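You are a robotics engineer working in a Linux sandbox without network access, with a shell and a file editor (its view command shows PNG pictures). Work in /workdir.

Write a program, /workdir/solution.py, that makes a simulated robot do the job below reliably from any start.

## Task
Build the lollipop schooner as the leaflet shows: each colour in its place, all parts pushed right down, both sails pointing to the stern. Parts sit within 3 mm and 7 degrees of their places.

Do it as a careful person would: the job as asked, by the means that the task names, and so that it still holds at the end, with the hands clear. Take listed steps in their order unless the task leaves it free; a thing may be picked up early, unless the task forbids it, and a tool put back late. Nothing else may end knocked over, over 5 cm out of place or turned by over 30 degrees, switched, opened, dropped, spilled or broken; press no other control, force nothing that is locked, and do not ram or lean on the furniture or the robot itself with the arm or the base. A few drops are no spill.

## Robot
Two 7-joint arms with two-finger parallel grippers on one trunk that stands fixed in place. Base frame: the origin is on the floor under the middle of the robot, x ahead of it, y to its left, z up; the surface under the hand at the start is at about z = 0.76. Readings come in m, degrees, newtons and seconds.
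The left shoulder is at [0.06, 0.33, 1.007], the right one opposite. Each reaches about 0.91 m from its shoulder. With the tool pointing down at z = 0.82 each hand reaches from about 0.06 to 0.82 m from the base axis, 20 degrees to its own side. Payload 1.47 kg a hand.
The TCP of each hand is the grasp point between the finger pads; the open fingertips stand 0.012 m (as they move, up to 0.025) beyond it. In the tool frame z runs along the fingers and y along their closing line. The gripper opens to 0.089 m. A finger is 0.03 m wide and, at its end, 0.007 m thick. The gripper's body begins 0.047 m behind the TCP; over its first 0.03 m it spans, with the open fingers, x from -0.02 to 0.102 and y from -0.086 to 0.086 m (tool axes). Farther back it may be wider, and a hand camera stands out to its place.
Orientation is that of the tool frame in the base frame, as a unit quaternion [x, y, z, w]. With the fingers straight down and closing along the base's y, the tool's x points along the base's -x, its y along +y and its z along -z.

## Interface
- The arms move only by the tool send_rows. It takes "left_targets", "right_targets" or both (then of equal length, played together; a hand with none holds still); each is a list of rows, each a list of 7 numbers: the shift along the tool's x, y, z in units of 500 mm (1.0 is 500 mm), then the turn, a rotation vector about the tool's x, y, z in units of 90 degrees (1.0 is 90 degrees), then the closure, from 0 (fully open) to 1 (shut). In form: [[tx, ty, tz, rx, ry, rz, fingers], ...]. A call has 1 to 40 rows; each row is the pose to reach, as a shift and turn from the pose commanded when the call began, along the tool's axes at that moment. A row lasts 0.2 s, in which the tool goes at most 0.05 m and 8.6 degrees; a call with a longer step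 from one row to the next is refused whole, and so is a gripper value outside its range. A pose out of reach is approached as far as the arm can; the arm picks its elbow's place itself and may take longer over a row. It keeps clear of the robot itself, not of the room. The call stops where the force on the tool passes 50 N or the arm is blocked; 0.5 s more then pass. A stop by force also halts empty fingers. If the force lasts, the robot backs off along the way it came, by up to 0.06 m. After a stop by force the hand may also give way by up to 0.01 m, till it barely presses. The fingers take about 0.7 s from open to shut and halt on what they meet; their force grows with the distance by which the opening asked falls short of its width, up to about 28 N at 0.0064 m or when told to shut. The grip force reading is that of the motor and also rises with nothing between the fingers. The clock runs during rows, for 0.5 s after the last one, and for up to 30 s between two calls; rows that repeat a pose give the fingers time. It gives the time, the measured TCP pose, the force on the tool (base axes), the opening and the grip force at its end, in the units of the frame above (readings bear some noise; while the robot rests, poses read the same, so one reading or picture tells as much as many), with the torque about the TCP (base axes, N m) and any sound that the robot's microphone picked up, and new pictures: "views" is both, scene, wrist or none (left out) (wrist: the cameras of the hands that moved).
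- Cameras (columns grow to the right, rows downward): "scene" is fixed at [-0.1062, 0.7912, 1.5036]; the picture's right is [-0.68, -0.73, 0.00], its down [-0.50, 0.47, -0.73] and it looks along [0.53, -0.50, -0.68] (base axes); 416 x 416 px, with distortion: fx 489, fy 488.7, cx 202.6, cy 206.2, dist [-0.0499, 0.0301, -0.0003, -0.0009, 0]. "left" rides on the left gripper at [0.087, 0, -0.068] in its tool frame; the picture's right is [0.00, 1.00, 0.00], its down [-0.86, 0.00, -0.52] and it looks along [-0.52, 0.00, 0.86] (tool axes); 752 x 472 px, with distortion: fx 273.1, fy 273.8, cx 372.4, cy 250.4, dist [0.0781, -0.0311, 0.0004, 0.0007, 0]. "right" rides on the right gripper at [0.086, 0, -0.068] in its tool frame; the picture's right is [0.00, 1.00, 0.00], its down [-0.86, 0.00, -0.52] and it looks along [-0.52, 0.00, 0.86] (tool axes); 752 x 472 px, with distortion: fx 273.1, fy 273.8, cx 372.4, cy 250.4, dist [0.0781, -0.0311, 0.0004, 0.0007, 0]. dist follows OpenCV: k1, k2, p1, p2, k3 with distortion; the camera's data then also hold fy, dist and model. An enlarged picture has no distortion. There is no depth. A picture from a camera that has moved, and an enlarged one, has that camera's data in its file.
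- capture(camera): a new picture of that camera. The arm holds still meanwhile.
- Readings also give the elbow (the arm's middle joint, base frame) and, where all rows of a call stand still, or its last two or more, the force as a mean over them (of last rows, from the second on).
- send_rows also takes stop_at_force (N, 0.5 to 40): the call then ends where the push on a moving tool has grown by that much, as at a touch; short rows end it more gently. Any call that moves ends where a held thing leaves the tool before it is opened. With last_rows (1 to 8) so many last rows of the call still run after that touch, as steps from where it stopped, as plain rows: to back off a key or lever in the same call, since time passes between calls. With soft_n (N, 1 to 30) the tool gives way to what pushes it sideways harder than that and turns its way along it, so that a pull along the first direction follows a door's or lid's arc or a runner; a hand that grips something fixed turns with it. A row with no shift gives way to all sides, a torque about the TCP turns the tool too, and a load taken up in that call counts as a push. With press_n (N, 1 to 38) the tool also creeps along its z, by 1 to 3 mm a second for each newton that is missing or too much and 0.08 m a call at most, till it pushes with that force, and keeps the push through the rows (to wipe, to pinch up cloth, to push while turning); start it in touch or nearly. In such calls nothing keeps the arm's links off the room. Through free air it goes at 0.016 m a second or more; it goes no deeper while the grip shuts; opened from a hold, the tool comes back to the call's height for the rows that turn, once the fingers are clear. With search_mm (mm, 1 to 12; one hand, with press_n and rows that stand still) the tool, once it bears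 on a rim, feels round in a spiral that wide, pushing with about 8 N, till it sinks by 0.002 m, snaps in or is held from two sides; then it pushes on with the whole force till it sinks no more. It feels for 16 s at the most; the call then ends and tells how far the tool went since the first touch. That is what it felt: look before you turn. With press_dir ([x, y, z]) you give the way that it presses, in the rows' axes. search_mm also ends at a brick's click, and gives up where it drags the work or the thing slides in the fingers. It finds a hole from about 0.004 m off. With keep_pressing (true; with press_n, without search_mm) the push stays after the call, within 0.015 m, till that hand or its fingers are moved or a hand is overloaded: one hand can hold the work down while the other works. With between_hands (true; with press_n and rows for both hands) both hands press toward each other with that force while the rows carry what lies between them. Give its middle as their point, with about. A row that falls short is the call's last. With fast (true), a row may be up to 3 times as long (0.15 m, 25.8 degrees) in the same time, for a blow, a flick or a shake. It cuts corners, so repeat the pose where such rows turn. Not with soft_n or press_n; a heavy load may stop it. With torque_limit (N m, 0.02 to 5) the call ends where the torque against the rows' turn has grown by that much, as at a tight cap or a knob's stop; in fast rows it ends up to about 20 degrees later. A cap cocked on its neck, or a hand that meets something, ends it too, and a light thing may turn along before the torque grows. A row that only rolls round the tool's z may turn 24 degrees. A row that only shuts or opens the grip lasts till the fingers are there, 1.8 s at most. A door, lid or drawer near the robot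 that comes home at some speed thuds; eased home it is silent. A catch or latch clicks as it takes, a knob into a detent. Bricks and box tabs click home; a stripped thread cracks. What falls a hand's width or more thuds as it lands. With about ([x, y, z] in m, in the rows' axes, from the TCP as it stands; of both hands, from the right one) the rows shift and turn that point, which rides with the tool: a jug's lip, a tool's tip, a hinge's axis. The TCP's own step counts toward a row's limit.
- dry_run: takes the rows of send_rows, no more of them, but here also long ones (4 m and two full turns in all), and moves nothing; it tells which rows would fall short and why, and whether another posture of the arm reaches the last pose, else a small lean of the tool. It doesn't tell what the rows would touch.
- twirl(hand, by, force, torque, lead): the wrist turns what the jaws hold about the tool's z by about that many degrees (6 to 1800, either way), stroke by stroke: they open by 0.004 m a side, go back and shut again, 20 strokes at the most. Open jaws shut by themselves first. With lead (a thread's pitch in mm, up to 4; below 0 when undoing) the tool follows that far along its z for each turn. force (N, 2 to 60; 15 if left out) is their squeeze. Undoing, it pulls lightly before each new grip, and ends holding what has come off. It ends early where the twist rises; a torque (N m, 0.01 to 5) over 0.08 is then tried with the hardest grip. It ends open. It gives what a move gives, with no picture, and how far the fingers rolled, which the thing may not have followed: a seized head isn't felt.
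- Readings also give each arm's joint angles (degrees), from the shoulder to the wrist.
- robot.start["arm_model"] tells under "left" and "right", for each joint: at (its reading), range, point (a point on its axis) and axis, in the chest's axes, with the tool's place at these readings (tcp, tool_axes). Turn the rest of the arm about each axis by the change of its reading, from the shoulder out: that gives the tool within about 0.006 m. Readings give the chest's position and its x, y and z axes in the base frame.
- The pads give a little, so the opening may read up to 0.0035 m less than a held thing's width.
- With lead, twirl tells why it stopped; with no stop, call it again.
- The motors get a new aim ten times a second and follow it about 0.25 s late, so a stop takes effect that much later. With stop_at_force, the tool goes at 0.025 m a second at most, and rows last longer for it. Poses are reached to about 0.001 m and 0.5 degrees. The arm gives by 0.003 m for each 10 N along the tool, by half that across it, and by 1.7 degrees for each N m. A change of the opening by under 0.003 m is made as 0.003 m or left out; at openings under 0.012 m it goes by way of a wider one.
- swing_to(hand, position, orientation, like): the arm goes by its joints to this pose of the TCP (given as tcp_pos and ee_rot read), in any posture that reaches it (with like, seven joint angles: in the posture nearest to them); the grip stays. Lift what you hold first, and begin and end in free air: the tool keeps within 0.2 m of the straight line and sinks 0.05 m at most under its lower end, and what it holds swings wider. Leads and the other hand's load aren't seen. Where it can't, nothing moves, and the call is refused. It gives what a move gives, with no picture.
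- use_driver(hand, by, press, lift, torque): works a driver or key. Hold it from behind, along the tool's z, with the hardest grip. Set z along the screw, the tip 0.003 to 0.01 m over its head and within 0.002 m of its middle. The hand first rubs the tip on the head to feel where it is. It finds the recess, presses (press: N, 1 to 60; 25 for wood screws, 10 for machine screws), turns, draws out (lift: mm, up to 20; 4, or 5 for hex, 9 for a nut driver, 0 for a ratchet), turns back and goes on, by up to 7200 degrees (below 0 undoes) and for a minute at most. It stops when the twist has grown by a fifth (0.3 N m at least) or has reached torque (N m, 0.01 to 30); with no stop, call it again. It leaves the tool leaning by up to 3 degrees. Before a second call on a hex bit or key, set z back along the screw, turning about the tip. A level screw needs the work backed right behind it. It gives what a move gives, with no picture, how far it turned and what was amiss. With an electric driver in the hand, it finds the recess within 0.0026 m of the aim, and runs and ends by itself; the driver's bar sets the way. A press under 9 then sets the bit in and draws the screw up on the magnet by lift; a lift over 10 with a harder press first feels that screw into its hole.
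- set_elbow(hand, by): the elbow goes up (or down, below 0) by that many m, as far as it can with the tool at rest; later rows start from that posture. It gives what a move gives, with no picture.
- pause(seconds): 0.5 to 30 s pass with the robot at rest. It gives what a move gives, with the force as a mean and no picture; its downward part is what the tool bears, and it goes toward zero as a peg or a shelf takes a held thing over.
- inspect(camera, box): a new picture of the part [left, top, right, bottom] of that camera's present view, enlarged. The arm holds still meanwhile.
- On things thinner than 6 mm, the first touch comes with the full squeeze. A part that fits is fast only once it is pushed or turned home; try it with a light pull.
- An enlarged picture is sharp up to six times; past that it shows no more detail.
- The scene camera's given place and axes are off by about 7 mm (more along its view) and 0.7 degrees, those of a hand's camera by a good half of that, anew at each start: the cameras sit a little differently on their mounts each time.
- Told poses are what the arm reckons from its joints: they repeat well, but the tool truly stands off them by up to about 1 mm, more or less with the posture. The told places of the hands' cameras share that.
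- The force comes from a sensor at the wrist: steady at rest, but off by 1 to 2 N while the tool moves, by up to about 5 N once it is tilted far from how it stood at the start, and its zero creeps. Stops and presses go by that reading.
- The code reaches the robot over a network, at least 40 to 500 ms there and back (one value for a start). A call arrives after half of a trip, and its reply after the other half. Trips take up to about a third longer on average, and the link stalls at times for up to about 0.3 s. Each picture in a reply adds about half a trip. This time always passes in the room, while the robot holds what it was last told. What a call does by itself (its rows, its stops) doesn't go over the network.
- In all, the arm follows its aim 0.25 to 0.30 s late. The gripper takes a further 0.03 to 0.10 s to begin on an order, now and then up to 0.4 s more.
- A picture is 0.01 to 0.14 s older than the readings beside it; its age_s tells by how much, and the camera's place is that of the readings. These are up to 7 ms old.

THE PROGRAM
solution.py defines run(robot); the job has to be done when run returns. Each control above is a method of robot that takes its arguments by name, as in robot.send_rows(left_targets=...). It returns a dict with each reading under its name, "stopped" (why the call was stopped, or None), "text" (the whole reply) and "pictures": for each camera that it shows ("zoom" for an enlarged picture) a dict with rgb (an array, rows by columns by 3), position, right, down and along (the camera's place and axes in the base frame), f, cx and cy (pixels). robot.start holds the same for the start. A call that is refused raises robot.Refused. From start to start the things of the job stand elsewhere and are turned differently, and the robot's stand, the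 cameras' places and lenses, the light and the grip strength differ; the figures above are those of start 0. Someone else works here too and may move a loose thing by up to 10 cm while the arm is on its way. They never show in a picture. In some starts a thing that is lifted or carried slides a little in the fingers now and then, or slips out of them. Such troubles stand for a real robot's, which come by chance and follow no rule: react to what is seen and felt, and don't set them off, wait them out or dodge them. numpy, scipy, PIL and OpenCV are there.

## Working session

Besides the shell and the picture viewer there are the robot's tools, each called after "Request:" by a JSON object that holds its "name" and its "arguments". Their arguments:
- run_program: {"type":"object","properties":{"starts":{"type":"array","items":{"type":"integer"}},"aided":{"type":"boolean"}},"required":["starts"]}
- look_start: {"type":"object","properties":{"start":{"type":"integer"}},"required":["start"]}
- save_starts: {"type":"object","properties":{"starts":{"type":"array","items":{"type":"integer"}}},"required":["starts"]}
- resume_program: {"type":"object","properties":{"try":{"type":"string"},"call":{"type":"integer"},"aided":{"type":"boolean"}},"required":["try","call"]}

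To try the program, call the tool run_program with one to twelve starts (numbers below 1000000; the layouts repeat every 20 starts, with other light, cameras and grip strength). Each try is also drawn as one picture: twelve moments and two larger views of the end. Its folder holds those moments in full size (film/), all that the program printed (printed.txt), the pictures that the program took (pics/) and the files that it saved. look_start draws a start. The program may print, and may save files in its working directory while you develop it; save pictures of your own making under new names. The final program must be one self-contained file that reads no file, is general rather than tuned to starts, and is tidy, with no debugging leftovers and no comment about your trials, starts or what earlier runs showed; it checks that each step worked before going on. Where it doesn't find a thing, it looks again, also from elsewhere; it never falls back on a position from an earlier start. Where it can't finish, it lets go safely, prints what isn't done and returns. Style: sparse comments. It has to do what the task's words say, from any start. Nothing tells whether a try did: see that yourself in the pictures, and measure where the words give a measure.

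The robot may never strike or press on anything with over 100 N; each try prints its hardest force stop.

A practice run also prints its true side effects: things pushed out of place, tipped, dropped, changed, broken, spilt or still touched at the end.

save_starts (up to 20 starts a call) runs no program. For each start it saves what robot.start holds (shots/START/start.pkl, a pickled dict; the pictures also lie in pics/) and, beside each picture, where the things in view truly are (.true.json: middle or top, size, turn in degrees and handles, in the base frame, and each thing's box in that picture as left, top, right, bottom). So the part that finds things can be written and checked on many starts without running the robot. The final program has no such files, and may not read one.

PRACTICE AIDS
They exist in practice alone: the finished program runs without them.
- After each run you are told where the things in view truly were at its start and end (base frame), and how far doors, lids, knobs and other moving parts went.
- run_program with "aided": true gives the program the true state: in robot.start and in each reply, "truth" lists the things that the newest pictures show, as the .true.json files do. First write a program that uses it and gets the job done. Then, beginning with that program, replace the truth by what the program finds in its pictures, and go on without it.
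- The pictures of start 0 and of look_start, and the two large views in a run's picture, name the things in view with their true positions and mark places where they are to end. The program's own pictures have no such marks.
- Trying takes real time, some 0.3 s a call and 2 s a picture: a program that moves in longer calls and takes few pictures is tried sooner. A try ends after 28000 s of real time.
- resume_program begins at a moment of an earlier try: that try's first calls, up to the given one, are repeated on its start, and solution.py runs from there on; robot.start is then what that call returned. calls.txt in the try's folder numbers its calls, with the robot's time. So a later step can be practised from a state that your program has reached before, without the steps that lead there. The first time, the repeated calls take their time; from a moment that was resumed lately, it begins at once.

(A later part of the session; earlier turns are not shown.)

View /workdir/v/scenes0.jpg

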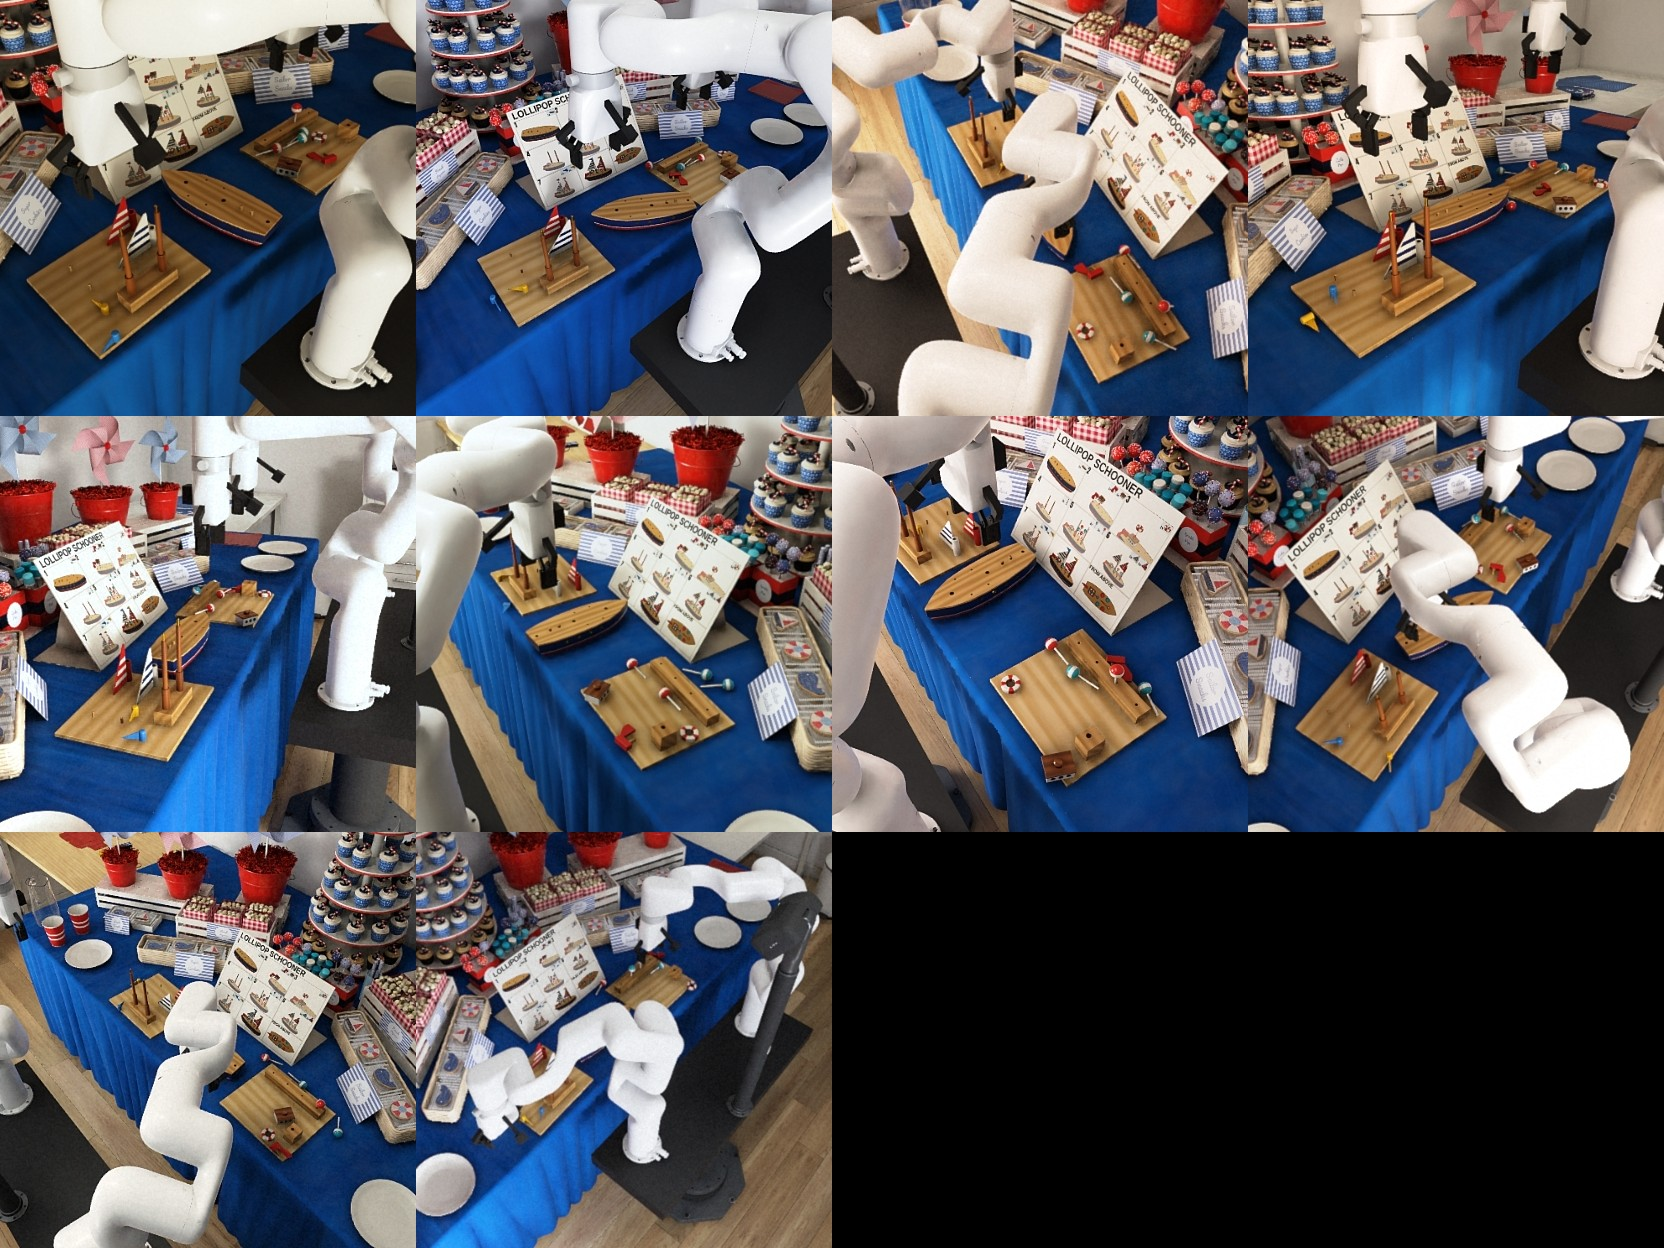

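```bash
cd /workdir; cat > solution.py <<'EOF'
import numpy as np, pickle
from scipy.spatial.transform import Rotation as Rot
from PIL import Image

def down(yaw=0.0, pitch=0.0):
    return Rot.from_euler('z', yaw, degrees=True) * Rot.from_euler('y', -pitch, degrees=True) * Rot.from_quat([0, 1, 0, 0])

class Arm:
    def __init__(s, robot, side):
        s.r, s.side = robot, side
        s.p = np.array(robot.start[side + '_tcp_pos']); s.R = Rot.from_quat(robot.start[side + '_ee_rot']); s.g = 0.0
    def go(s, p, R, **kw):
        p = np.array(p, float)
        d = s.R.inv().apply(p - s.p); w = (s.R.inv() * R).as_rotvec(degrees=True)
        n = int(max(np.linalg.norm(d) / 0.045, np.linalg.norm(w) / 8, 1)) + 1
        rows = [list(d * k / n / 0.5) + list(w * k / n / 90) + [s.g] for k in range(1, n + 1)]
        rows.append(rows[-1])
        o = s.r.send_rows(**{s.side + '_targets': rows}, **kw)
        s.p, s.R = p, R
        print(o['text'])
        return o

def run(robot):
    R = Arm(robot, 'right'); L = Arm(robot, 'left')
    R.go([0.50, 0.16, 1.02], down(0, 30))
    o = robot.capture(camera='right')
    print(o.keys(), o['pictures'].keys())
    print(o['text'])
    o = robot.inspect(camera='right', box=[200, 50, 560, 350])
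    print(o['text']); print({k: v for k, v in o['pictures']['zoom'].items() if k != 'rgb'}, o['pictures']['zoom']['rgb'].shape)
    for i in range(3):
        for j in range(3):
            o = robot.inspect(camera='right', box=[230 + 100 * j, 70 + 90 * i, 350 + 100 * j, 180 + 90 * i])
    print(o.get('truth'))
EOF
```

```text
(no output)
```

Request:
{"name": "run_program", "arguments": {"starts": [0], "aided": true}}

```text
start 0: the program ran to its end; ended at 3 s after 12 calls; force stops 0; side effects: none; picture: runs/002_start0/film.png
truly, at the start (base frame, m): boat hull middle [0.454, 0.245, 0.789], turned 10.0 degrees; mast middle [0.381, 0.524, 0.867], turned -88.0 degrees; red sail middle [0.529, 0.442, 0.817], turned -88.0 degrees; yellow pennant middle [0.411, 0.579, 0.779], turned -171.0 degrees; mast middle [0.383, 0.449, 0.867], turned -88.0 degrees; white sail middle [0.463, 0.449, 0.817], turned -88.0 degrees; blue pennant middle [0.332, 0.611, 0.779], turned -73.0 degrees; red lollipop middle [0.502, 0.009, 0.782], turned -16.0 degrees; teal lollipop middle [0.484, -0.072, 0.778], turned -14.0 degrees; teal lollipop middle [0.494, -0.095, 0.778], turned 170.0 degrees; red lollipop middle [0.528, -0.125, 0.811], turned -89.0 degrees; white cabin middle [0.425, 0.023, 0.786], turned 24.0 degrees; small lifebuoy middle [0.456, -0.139, 0.775], turned 69.0 degrees; red rudder middle [0.401, -0.076, 0.775], turned -105.0 degrees; lollipop board middle [0.453, -0.096, 0.785], turned -89.0 degrees; rigging board middle [0.452, 0.507, 0.782], turned -88.0 degrees
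truly, at the end (base frame, m): boat hull middle [0.454, 0.245, 0.789], turned 10.0 degrees; mast middle [0.381, 0.524, 0.867], turned -88.0 degrees; red sail middle [0.529, 0.442, 0.817], turned -88.0 degrees; yellow pennant middle [0.411, 0.579, 0.779], turned -171.0 degrees; mast middle [0.383, 0.449, 0.867], turned -88.0 degrees; white sail middle [0.463, 0.449, 0.817], turned -88.0 degrees; blue pennant middle [0.332, 0.611, 0.779], turned -73.0 degrees; red lollipop middle [0.502, 0.009, 0.782], turned -16.0 degrees; teal lollipop middle [0.484, -0.072, 0.778], turned -14.0 degrees; teal lollipop middle [0.494, -0.095, 0.778], turned 170.0 degrees; red lollipop middle [0.528, -0.125, 0.811], turned -89.0 degrees; white cabin middle [0.425, 0.023, 0.786], turned 24.0 degrees; small lifebuoy middle [0.456, -0.139, 0.775], turned 69.0 degrees; red rudder middle [0.401, -0.076, 0.775], turned -105.0 degrees; schooner leaflet middle [0.72, 0.18, 0.893], turned -90.0 degrees; rigging board middle [0.452, 0.507, 0.782], turned -88.0 degrees
), 'right': array([-0.0019,  1.    , -0.0017]), 'down': array([0.4814, 0.0024, 0.8765]), 'along': array([ 0.8765,  0.0009, -0.4814]), 'f': 440.6, 'cx': 364.8, 'cy': 312.7, 'age_s': 0.117} (472, 752, 3)
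[{'name': 'boat hull', 'centre': [0.454, 0.245, 0.789], 'size': [0.298, 0.1, 0.059], 'yaw': 10.0, 'tilt': 0, 'foot_top_z': [0.76, 0.819]}, {'name': 'mast', 'centre': [0.381, 0.524, 0.867], 'size': [0.016, 0.016, 0.188], 'yaw': -88.0, 'tilt': 0, 'foot_top_z': [0.773, 0.961]}, {'name': 'red sail', 'centre': [0.529, 0.442, 0.817], 'size': [0.081, 0.018, 0.098], 'yaw': -88.0, 'tilt': 1, 'foot_top_z': [0.768, 0.867]}, {'name': 'yellow pennant', 'centre': [0.411, 0.579, 0.779], 'size': [0.047, 0.014, 0.021], 'yaw': -171.0, 'tilt': 0, 'foot_top_z': [0.769, 0.79]}, {'name': 'mast', 'centre': [0.383, 0.449, 0.867], 'size': [0.016, 0.016, 0.188], 'yaw': -88.0, 'tilt': 0, 'foot_top_z': [0.773, 0.961]}, {'name': 'white sail', 'centre': [0.463, 0.449, 0.817], 'size': [0.101, 0.018, 0.098], 'yaw': -88.0, 'tilt': 1, 'foot_top_z': [0.767, 0.867]}, {'name': 'blue pennant', 'centre': [0.332, 0.611, 0.779], 'size': [0.047, 0.014, 0.021], 'yaw': -73.0, 'tilt': 0, 'foot_top_z': [0.769, 0.79]}, {'name': 'red lollipop', 'centre': [0.502, 0.009, 0.782], 'size': [0.027, 0.026, 0.078], 'yaw': -16.0, 'tilt': 90, 'foot_top_z': [0.769, 0.795]}, {'name': 'teal lollipop', 'centre': [0.484, -0.072, 0.778], 'size': [0.027, 0.026, 0.078], 'yaw': -14.0, 'tilt': 80, 'foot_top_z': [0.758, 0.797]}, {'name': 'teal lollipop', 'centre': [0.494, -0.095, 0.778], 'size': [0.027, 0.026, 0.078], 'yaw': 170.0, 'tilt': 80, 'foot_top_z': [0.753, 0.803]}, {'name': 'red lollipop', 'centre': [0.528, -0.125, 0.811], 'size': [0.027, 0.026, 0.078], 'yaw': -89.0, 'tilt': 0, 'foot_top_z': [0.772, 0.85]}, {'name': 'white cabin', 'centre': [0.425, 0.023, 0.786], 'size': [0.054, 0.042, 0.035], 'yaw': 24.0, 'tilt': 0, 'foot_top_z': [0.769, 0.804]}, {'name': 'small lifebuoy', 'centre': [0.456, -0.139, 0.775], 'size': [0.04, 0.038,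 0.012], 'yaw': 69.0, 'tilt': 0, 'foot_top_z': [0.769, 0.781]}, {'name': 'red rudder', 'centre': [0.401, -0.076, 0.775], 'size': [0.054, 0.014, 0.054], 'yaw': -105.0, 'tilt': 84, 'foot_top_z': [0.765, 0.785]}, {'name': 'schooner leaflet', 'centre': [0.72, 0.18, 0.893], 'size': [0.42, 0.193, 0.265], 'yaw': -90.0, 'tilt': 0, 'foot_top_z': [0.76, 1.025]}, {'name': 'rigging board', 'centre': [0.452, 0.507, 0.782], 'size': [0.27, 0.24, 0.045], 'yaw': -88.0, 'tilt': 0, 'foot_top_z': [0.76, 0.805]}]
```

```bash
cd /workdir; ls -R runs/002_start0 | head -70; cut -c1-400 runs/002_start0/printed.txt | head -50; cat runs/002_start0/calls.txt
```

```text
runs/002_start0:
calls.txt
film
film.png
pics
printed.txt
solution.py

runs/002_start0/film:
00_0s.png
01_0s.png
02_0s.png
03_0s.png
04_0s.png
05_0s.png
06_3s.png
07_3s.png
08_3s.png
09_3s.png
10_3s.png
11_3s.png

runs/002_start0/pics:
000_left.json
000_left.png
000_right.json
000_right.png
000_scene.json
000_scene.png
002_right.json
002_right.png
003_zoom.json
003_zoom.png
004_zoom.json
004_zoom.png
005_zoom.json
005_zoom.png
006_zoom.json
006_zoom.png
007_zoom.json
007_zoom.png
008_zoom.json
008_zoom.png
009_zoom.json
009_zoom.png
010_zoom.json
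010_zoom.png
011_zoom.json
011_zoom.png
012_zoom.json
012_zoom.png
time: 1.8
left_tcp_pos: [0.3643, 0.5273, 1.0857]
left_ee_rot: [0.0, 1.0, 0.0, 0.0]
left_ft_force: [0.0, -0.1, 0.1]
left_moment: [0.02, 0.0, 0.0]
left_gripper_width: 0.0888
left_finger_force: 0.1
left_joint angles: [-51.7, -23.3, 14.9, 119.4, 5.9, 83.2, 141.3]
left_elbow: [0.028, 0.267, 1.2961]
right_tcp_pos: [0.4998, 0.16, 1.0206]
right_ee_rot: [-0.001, 0.966, 0.001, 0.26]
right_ft_force: [0.2, -0.1, -0.1]
right_moment: [0.04, 0.02, 0.03]
right_gripper_width: 0.0888
right_finger_force: 0.0
right_joint angles: [47.4, 23.0, 9.8, 85.8, -33.9, 58.0, -109.3]
right_elbow: [0.163, -0.205, 1.2561]
right joints allow a turn about the tool's z of: [330.0, -70.0]
chest position: [-0.0001, 0.0001, 1.0073]
chest axes: [[1.0, 0.0, 0.0], [0.0, 1.0, 0.0], [0.0, 0.0, 1.0]]
dict_keys(['stopped', 'text', 'taken', 'truth', 'pictures']) dict_keys(['right'])
taken
1.61 times; it has an f, cx and cy of its own
{'position': array([0.3906, 0.1594, 1.0366]), 'right': array([-0.0019,  1.    , -0.0017]), 'down': array([0.4814, 0.0024, 0.8765]), 'along': array([ 0.8765,  0.0009, -0.4814]), 'f': 440.6, 'cx': 364.8, 'cy': 312.7, 'age_s': 0.117} (472, 752, 3)
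[{'name': 'boat hull', 'centre': [0.454, 0.245, 0.789], 'size': [0.298, 0.1, 0.059], 'yaw': 10.0, 'tilt': 0, 'foot_top_z': [0.76, 0.819]}, {'name': 'mast', 'centre': [0.381, 0.524, 0.867], 'size': [0.016, 0.016, 0.188], 'yaw': -88.0, 'tilt': 0, 'foot_top_z': [0.773, 0.961]}, {'name': 'red sail', 'centre': [0.529, 0.442, 0.817], 'size': [0.081, 0.018, 0.098], 'yaw': -88.0, 'tilt': 1, 'foot_top_z': 
1 1.8 s send_rows
2 1.8 s capture
3 1.9 s inspect
4 2.0 s inspect
5 2.1 s inspect
6 2.2 s inspect
7 2.3 s inspect
8 2.4 s inspect
9 2.5 s inspect
10 2.6 s inspect
11 2.7 s inspect
12 2.8 s inspect
```

View /workdir/runs/002_start0/pics/002_right.png

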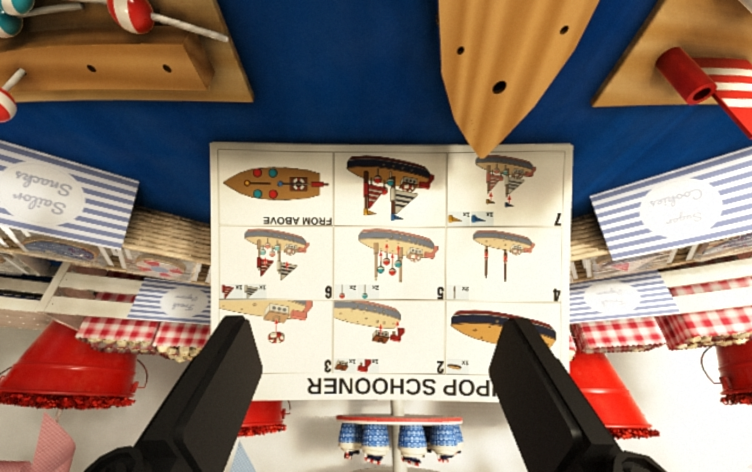

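View /workdir/runs/002_start0/pics/003_zoom.png

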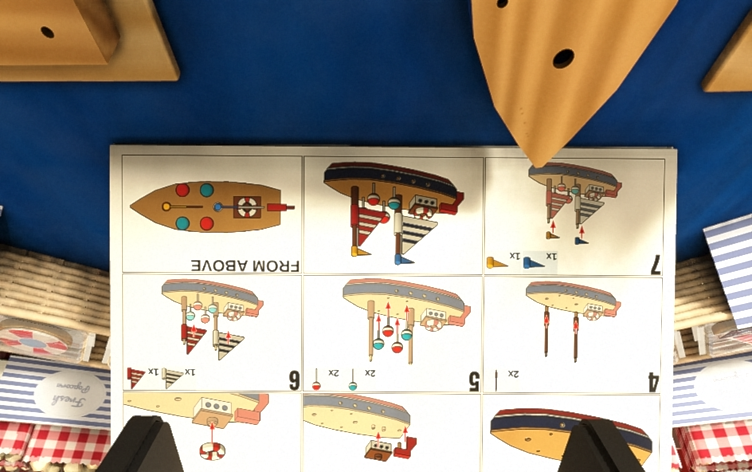

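View /workdir/runs/002_start0/film.png

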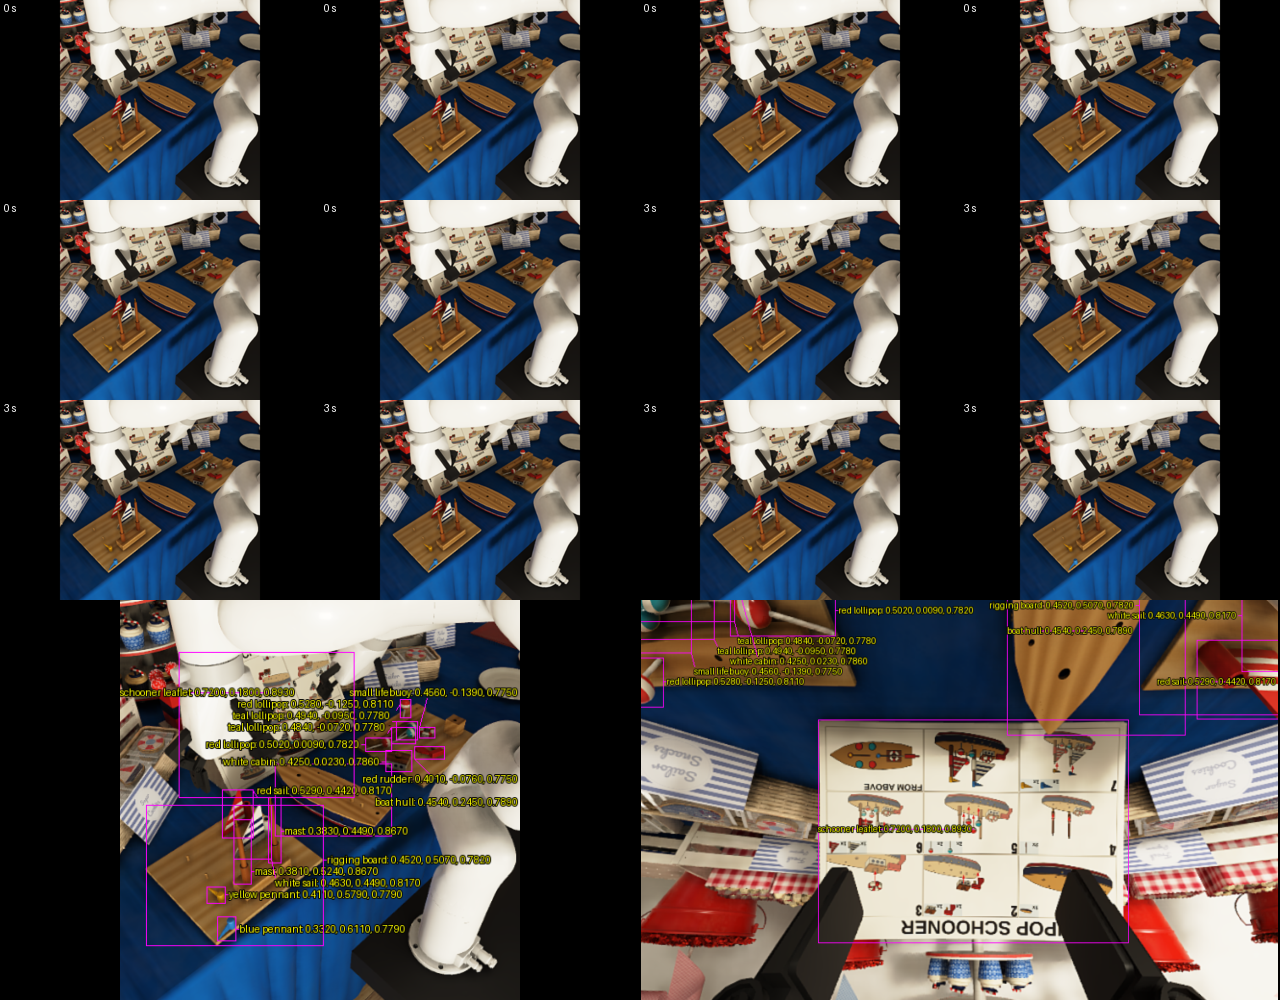

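```bash
cd /workdir; python3 -c "
from PIL import Image
W=Image.new('RGB',(600*3,472*3))
for i in range(9):
    im=Image.open(f'runs/002_start0/pics/{4+i:03d}_zoom.png').rotate(180).crop((76,0,676,472))
    W.paste(im,(600*(2-i%3),472*(2-i//3)))
W.save('v/leaf.jpg',quality=92)
"
```

```text
(no output)
```

View /workdir/v/leaf.jpg

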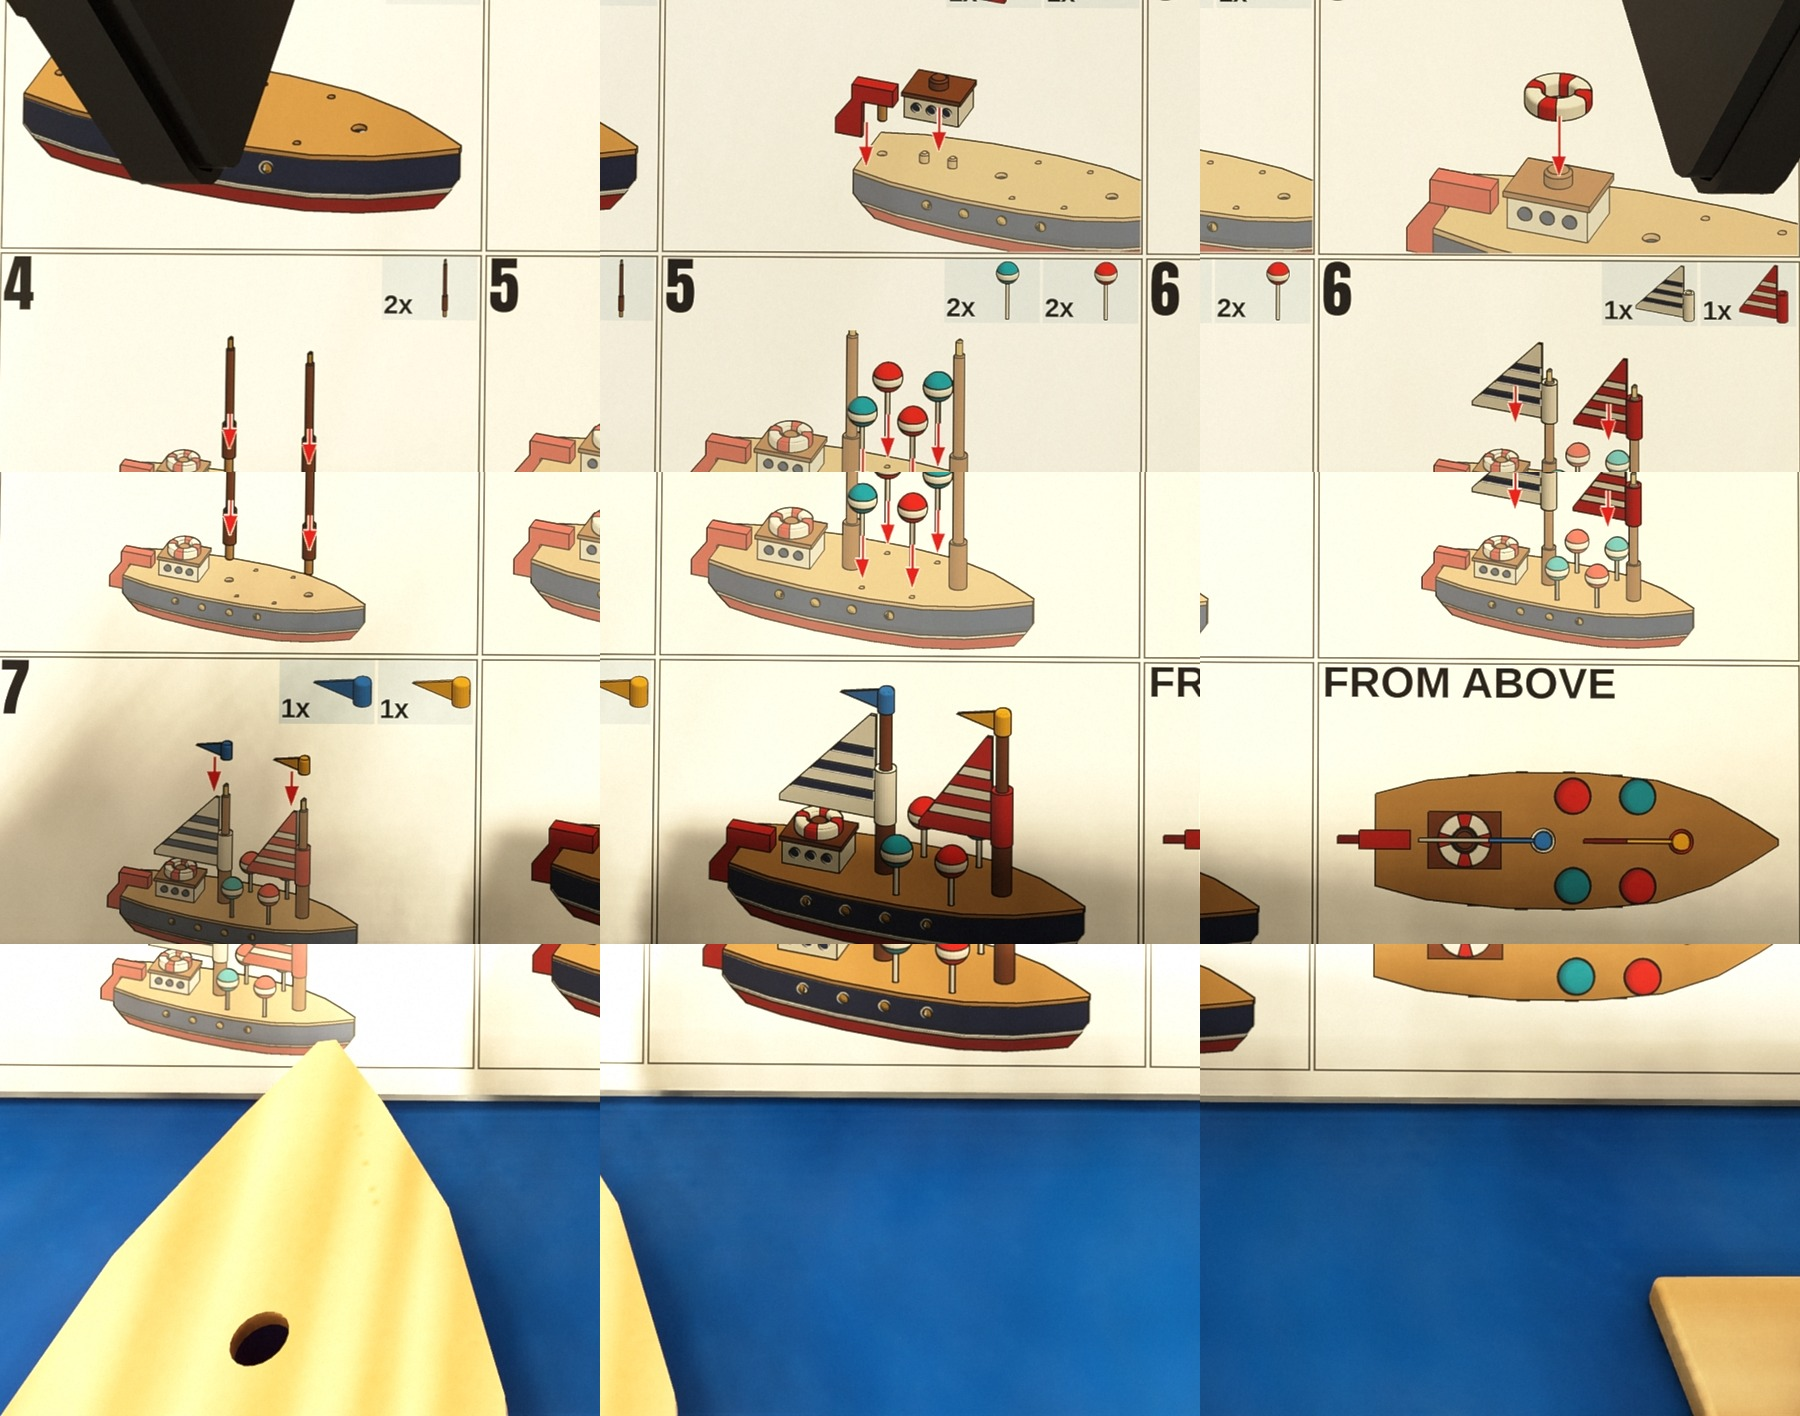

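```bash
cd /workdir; mkdir -p src; cat > src/dev0.py <<'EOF'
import numpy as np, pickle, time, os
from scipy.spatial.transform import Rotation as Rot

def down(yaw=0.0, pitch=0.0, roll=0.0):
    return Rot.from_euler('z', yaw, degrees=True) * Rot.from_euler('y', -pitch, degrees=True) * Rot.from_euler('x', roll, degrees=True) * Rot.from_quat([0, 1, 0, 0])
LOG=[]
class Arm:
    def __init__(s, robot, side):
        s.r, s.side = robot, side; s.o=robot.start
        s.p = np.array(robot.start[side + '_tcp_pos']); s.R = Rot.from_quat(robot.start[side + '_ee_rot']); s.g = 0.0
    def go(s, p, R=None, g=None, step=0.045, **kw):
        p = np.array(p, float); R = s.R if R is None else R
        if g is not None: s.g=g
        d = s.R.inv().apply(p - s.p); w = (s.R.inv() * R).as_rotvec(degrees=True)
        n = int(max(np.linalg.norm(d) / step, np.linalg.norm(w) / 8, 0)) + 1
        rows = [list(d * k / n / 0.5) + list(w * k / n / 90) + [s.g] for k in range(1, n + 1)]
        rows.append(rows[-1])
        o = s.o = s.r.send_rows(**{s.side + '_targets': rows}, **kw)
        s.p, s.R = p, R
        e=np.linalg.norm(np.array(o[s.side+'_tcp_pos'])-p)
        if o['stopped'] or e>0.002: print('!!',o['stopped'],e,o['text'])
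        return o
    def look(s, t, yaw, pitch, dist):
        R=down(yaw,pitch); cam=np.array(t)-R.apply([-0.52,0,0.86])*dist
        s.go(cam-R.apply([0.087,0,-0.068]),R)
    def shot(s, name, t=None, size=None):
        o=s.r.capture(camera=s.side) if t is None else None
        if t is not None:
            c=s.p+s.R.apply([0.087,0,-0.068]); v=s.R.inv().apply(np.array(t)-c)
            z=v@[-0.518,0,0.856]; u=372.4+273*v[1]/z; w=250.4+273*(v@[-0.856,0,-0.518])/z
            h=max(273*size/z/2,39); 
            o=s.r.inspect(camera=s.side,box=[int(max(0,u-h*1.59)),int(max(0,w-h)),int(min(751,u+h*1.59)),int(min(471,w+h))])
        p=list(o['pictures'].values())[0]
        LOG.append(dict(name=name,side=s.side,pic=p,tcp=s.o[s.side+'_tcp_pos'],rot=s.o[s.side+'_ee_rot'],cmd=(s.p,s.R.as_quat()),truth=o.get('truth'),w=s.o[s.side+'_gripper_width'],q=s.o[s.side+'_joint angles']))
        pickle.dump(LOG,open('log.pkl','wb'))
EOF
cat src/dev0.py > solution.py; cat >> solution.py <<'EOF'
def run(robot):
    print(os.getcwd(), os.listdir('.'), os.cpu_count())
    R = Arm(robot, 'right'); L = Arm(robot, 'left')
    t0=time.time()
    L.go([0.36,0.62,1.12])
    hull=[0.454,0.245,0.81]
    for i,(y,p,d) in enumerate([(0,-25,0.27),(60,0,0.27),(-30,0,0.27),(90,25,0.28)]):
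        R.look(hull,y,p,d); R.shot('hull%d'%i); R.shot('hullz%d'%i,hull,0.30)
    R.go([0.4,0.0,1.0],down())
    for name,t in [('cabin',[0.425,0.023,0.786]),('rudder',[0.401,-0.076,0.775]),('buoy',[0.456,-0.139,0.775]),('lolli',[0.502,0.009,0.782])]:
        for i,(y,p,d) in enumerate([(0,-28,0.22),(60,15,0.22),(-60,15,0.22)]):
            R.look(t,y,p,d); R.shot(name+str(i),t,0.085)
    R.go([0.4,-0.2,1.05],down())
    t=[0.411, 0.579, 0.779]
    L.look(t,0,-28,0.33); L.shot('rig'); L.shot('pen0',t,0.07)
    L.go([0.40,0.72,1.1],down(-90,0))
    for i,(y,p,d) in enumerate([(-90,20,0.22),(-120,25,0.22)]):
        L.look(t,y,p,d); L.shot('pen%d'%(i+1),t,0.06)
        L.shot('rig%d'%i)
        L.shot('sail%d'%i,[0.49,0.449,0.817],0.14); L.shot('mast%d'%i,[0.381,0.524,0.867],0.2)
    print(time.time()-t0)
EOF
```

```text
(no output)
```

Request:
{"name": "run_program", "arguments": {"starts": [0], "aided": true}}

```text
start 0: the program ran to its end; ended at 68 s after 53 calls; force stops 0; side effects: none; picture: runs/003_start0/film.png
truly, at the start (base frame, m): boat hull middle [0.454, 0.245, 0.789], turned 10.0 degrees; mast middle [0.381, 0.524, 0.867], turned -88.0 degrees; red sail middle [0.529, 0.442, 0.817], turned -88.0 degrees; yellow pennant middle [0.411, 0.579, 0.779], turned -171.0 degrees; mast middle [0.383, 0.449, 0.867], turned -88.0 degrees; white sail middle [0.463, 0.449, 0.817], turned -88.0 degrees; blue pennant middle [0.332, 0.611, 0.779], turned -73.0 degrees; red lollipop middle [0.502, 0.009, 0.782], turned -16.0 degrees; teal lollipop middle [0.484, -0.072, 0.778], turned -14.0 degrees; teal lollipop middle [0.494, -0.095, 0.778], turned 170.0 degrees; red lollipop middle [0.528, -0.125, 0.811], turned -89.0 degrees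; white cabin middle [0.425, 0.023, 0.786], turned 24.0 degrees; small lifebuoy middle [0.456, -0.139, 0.775], turned 69.0 degrees; red rudder middle [0.401, -0.076, 0.775], turned -105.0 degrees; lollipop board middle [0.453, -0.096, 0.785], turned -89.0 degrees; rigging board middle [0.452, 0.507, 0.782], turned -88.0 degrees
truly, at the end (base frame, m): boat hull middle [0.454, 0.245, 0.789], turned 10.0 degrees; mast middle [0.381, 0.524, 0.867], turned -88.0 degrees; red sail middle [0.529, 0.442, 0.817], turned -88.0 degrees; yellow pennant middle [0.411, 0.579, 0.779], turned -171.0 degrees; mast middle [0.383, 0.449, 0.867], turned -88.0 degrees; white sail middle [0.463, 0.449, 0.817], turned -88.0 degrees; blue pennant middle [0.332, 0.611, 0.779], turned -73.0 degrees; red lollipop middle [0.502, 0.009, 0.782], turned -16.0 degrees; teal lollipop middle [0.484, -0.072, 0.778], turned -14.0 degrees; teal lollipop middle [0.494, -0.095, 0.778], turned 170.0 degrees; red lollipop middle [0.528, -0.125, 0.811], turned -89.0 degrees; white cabin middle [0.425, 0.023, 0.786], turned 24.0 degrees; small lifebuoy middle [0.456, -0.139, 0.775], turned 69.0 degrees; red rudder middle [0.401, -0.076, 0.775], turned -105.0 degrees; rigging board middle [0.452, 0.507, 0.782], turned -88.0 degrees; striped menu card middle [0.694, 0.556, 0.802], turned -55.0 degrees
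001, 0.0], [-0.0001, 1.0, 0.0], [0.0, 0.0, 1.0]]
!! None 0.09461551085160355 time: 51.6
left_tcp_pos: [0.3598, 0.6202, 1.1199]
left_ee_rot: [0.0, 1.0, 0.0, 0.0]
left_ft_force: [-0.2, 0.1, 0.0]
left_moment: [-0.02, -0.03, 0.0]
left_gripper_width: 0.0888
left_finger_force: 0.1
left_joint angles: [-55.0, -11.2, 9.5, 103.6, 1.8, 87.4, 134.3]
left_elbow: [0.064, 0.3201, 1.3039]
right_tcp_pos: [0.4551, -0.1302, 0.9182]
right_ee_rot: [-0.437, 0.881, 0.017, 0.18]
right_ft_force: [0.1, -0.2, 0.1]
right_moment: [0.04, 0.04, 0.05]
right_gripper_width: 0.0888
right_finger_force: 0.1
right_joint angles: [-61.2, 88.8, 111.4, 139.9, -88.2, 88.7, -153.4]
right_elbow: [0.2441, -0.563, 1.0319]
right joints allow a turn about the tool's z of: [330.0, -20.0]
chest position: [-0.0001, 0.0001, 1.0073]
chest axes: [[1.0, -0.0001, 0.0], [0.0001, 1.0, 0.0], [0.0, 0.0, 1.0]]
!! None 0.09395456526531769 time: 55.7
left_tcp_pos: [0.3597, 0.6203, 1.12]
left_ee_rot: [0.0, 1.0, 0.0, 0.0]
left_ft_force: [-0.5, 0.1, 0.0]
left_moment: [-0.02, -0.06, 0.0]
left_gripper_width: 0.0888
left_finger_force: 0.2
left_joint angles: [-55.0, -11.2, 9.5, 103.6, 1.8, 87.4, 134.3]
left_elbow: [0.064, 0.3201, 1.3039]
right_tcp_pos: [0.4697, -0.0313, 0.9174]
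right_ee_rot: [0.559, 0.81, -0.042, 0.172]
right_ft_force: [0.1, 0.2, 0.2]
right_moment: [0.0, 0.02, 0.0]
right_gripper_width: 0.0888
right_finger_force: 0.1
right_joint angles: [-21.8, 67.0, 99.2, 108.3, -79.7, 105.6, -24.3]
right_elbow: [0.3269, -0.381, 1.1291]
right joints allow a turn about the tool's z of: [200.0, -150.0]
chest position: [-0.0001, 0.0001, 1.0073]
chest axes: [[1.0, 0.0, 0.0], [0.0, 1.0, 0.0], [0.0, 0.0, 1.0]]
!! None 0.09843784841208182 time: 58.3
left_tcp_pos: [0.36, 0.62, 1.1199]
left_ee_rot: [0.0, 1.0, 0.0, 0.0]
left_ft_force: [-0.3, 0.1, 0.0]
left_moment: [-0.01, -0.03, 0.0]
left_gripper_width: 0.0888
left_finger_force: 0.1
left_joint angles: [-55.0, -11.2, 9.5, 103.6, 1.8, 87.4, 134.3]
left_elbow: [0.064, 0.3201, 1.3039]
right_tcp_pos: [0.3375, -0.275, 1.0626]
right_ee_rot: [0.073, 0.995, -0.004, 0.072]
right_ft_force: [0.2, 0.4, 0.1]
right_moment: [-0.03, 0.04, 0.01]
right_gripper_width: 0.0888
right_finger_force: 0.1
right_joint angles: [-62.3, 90.1, 146.8, 132.3, -54.8, 128.4, -91.6]
right_elbow: [0.2211, -0.5761, 1.0511]
right joints allow a turn about the tool's z of: [320.0, -100.0]
chest position: [-0.0001, 0.0001, 1.0073]
chest axes: [[1.0, -0.0001, 0.0], [0.0001, 1.0, -0.0001], [0.0, 0.0001, 1.0]]
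125.32694840431213
```

```bash
cd /workdir; ls runs/003_start0; grep -E "^!!|^/|_joint|tcp_pos" runs/003_start0/printed.txt | grep -v "^left" | cut -c1-200; cat > src/sheet.py <<'EOF'
import cv2, numpy as np
def sheet(ims, cols, path, scale=1.0, labels=None):
    ims=[cv2.resize(i,None,fx=scale,fy=scale,interpolation=cv2.INTER_AREA) if scale!=1 else i.copy() for i in ims]
    h=max(i.shape[0] for i in ims); w=max(i.shape[1] for i in ims)
    W=np.zeros((h*((len(ims)+cols-1)//cols),w*cols,3),np.uint8)
    for k,i in enumerate(ims):
        if i.ndim==2: i=np.dstack([i]*3)
        i=np.ascontiguousarray(i)
        if labels: cv2.putText(i,str(labels[k]),(3,14),0,0.5,(0,0,0),3);cv2.putText(i,str(labels[k]),(3,14),0,0.5,(0,255,0),1)
        W[h*(k//cols):h*(k//cols)+i.shape[0],w*(k%cols):w*(k%cols)+i.shape[1]]=i
    cv2.imwrite(path,W[...,::-1],[cv2.IMWRITE_JPEG_QUALITY,90])
EOF
python3 -c "
import pickle,sys; sys.path.insert(0,'src')
from sheet import *
L=pickle.load(open('runs/003_start0/log.pkl','rb'))
print([l['name'] for l in L])
S=[l for l in L if l['name'][:3] in('cab','rud','buo','lol')]
sheet([l['pic']['rgb'][:,100:652] for l in S],3,'v/a.jpg',0.8,[l['name'] for l in S])
"
```

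```text
calls.txt
film
film.png
log.pkl
pics
printed.txt
solution.py
/workdir/runs/003_start0 ['.link', 'solution.py', 'printed.txt', 'pics'] 2
!! None 0.09918603743868432 time: 3.0
right_tcp_pos: [0.4689, 0.1494, 1.0071]
right_joint angles: [42.0, 56.3, 13.2, 24.9, 0.3, 109.1, -129.6]
!! None 0.09790555924520856 time: 5.8
right_tcp_pos: [0.4238, 0.1026, 0.9923]
right_joint angles: [17.0, 16.0, 40.8, 98.6, -21.0, 64.5, -175.5]
!! None 0.09712319158569231 time: 9.2
right_tcp_pos: [0.404, 0.1758, 0.9891]
right_joint angles: [37.0, 25.6, 28.4, 83.9, -22.4, 70.0, -80.3]
!! None 0.09044414443364746 time: 14.1
right_tcp_pos: [0.4524, 0.0315, 0.9652]
right_joint angles: [-36.0, 86.2, 110.8, 122.1, -85.9, 80.9, -175.5]
!! None 0.08253011571541628 time: 17.5
right_tcp_pos: [0.3741, -0.0771, 1.014]
right_joint angles: [-45.0, 64.9, 121.9, 123.9, -59.9, 100.1, -83.9]
!! None 0.09055592666611978 time: 19.1
right_tcp_pos: [0.4476, -0.0641, 0.9285]
right_joint angles: [-32.9, 75.1, 101.4, 99.9, -53.3, 101.7, -98.4]
!! None 0.08052012557970535 time: 22.0
right_tcp_pos: [0.3811, -0.1048, 0.9108]
right_joint angles: [-60.2, 88.3, 114.0, 149.6, -86.2, 89.6, -142.4]
!! None 0.08059894792168579 time: 26.1
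right_tcp_pos: [0.3961, -0.0061, 0.911]
right_joint angles: [-19.5, 60.2, 98.1, 115.1, -71.9, 100.8, -15.2]
!! None 0.0888609091878563 time: 29.0
right_tcp_pos: [0.4114, -0.1597, 0.9147]
right_joint angles: [-49.3, 88.7, 110.4, 116.2, -58.7, 110.6, -96.0]
!! None 0.07923239680505287 time: 31.8
right_tcp_pos: [0.3452, -0.1998, 0.896]
right_joint angles: [-85.4, 100.5, 116.9, 163.8, -81.7, 93.0, -155.8]
!! None 0.07700382566492876 time: 35.9
right_tcp_pos: [0.3593, -0.101, 0.8963]
right_joint angles: [-42.7, 59.8, 108.0, 136.4, -69.0, 96.0, -14.9]
!! None 0.09993444412675526 time: 38.8
right_tcp_pos: [0.456, -0.2293, 0.9225]
right_joint angles: [-55.4, 84.8, 109.4, 109.7, -58.4, 113.4, -108.0]
!! None 0.09139849442211403 time: 41.7
right_tcp_pos: [0.3899, -0.2705, 0.9035]
right_joint angles: [-95.7, 103.1, 115.4, 158.2, -81.4, 93.6, -171.7]
!! None 0.08723491580209301 time: 45.8
right_tcp_pos: [0.4049, -0.1712, 0.9036]
right_joint angles: [-59.0, 60.2, 110.8, 139.1, -70.9, 93.3, -27.4]
!! None 0.1047016463084674 time: 48.7
right_tcp_pos: [0.5215, -0.0891, 0.936]
right_joint angles: [-27.5, 74.2, 99.0, 83.2, -56.1, 107.6, -108.9]
!! None 0.09461551085160355 time: 51.6
right_tcp_pos: [0.4551, -0.1302, 0.9182]
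right_joint angles: [-61.2, 88.8, 111.4, 139.9, -88.2, 88.7, -153.4]
!! None 0.09395456526531769 time: 55.7
right_tcp_pos: [0.4697, -0.0313, 0.9174]
right_joint angles: [-21.8, 67.0, 99.2, 108.3, -79.7, 105.6, -24.3]
!! None 0.09843784841208182 time: 58.3
right_tcp_pos: [0.3375, -0.275, 1.0626]
right_joint angles: [-62.3, 90.1, 146.8, 132.3, -54.8, 128.4, -91.6]
['hull0', 'hullz0', 'hull1', 'hullz1', 'hull2', 'hullz2', 'hull3', 'hullz3', 'cabin0', 'cabin1', 'cabin2', 'rudder0', 'rudder1', 'rudder2', 'buoy0', 'buoy1', 'buoy2', 'lolli0', 'lolli1', 'lolli2', 'rig', 'pen0', 'pen1', 'rig0', 'sail0', 'mast0', 'pen2', 'rig1', 'sail1', 'mast1']
```

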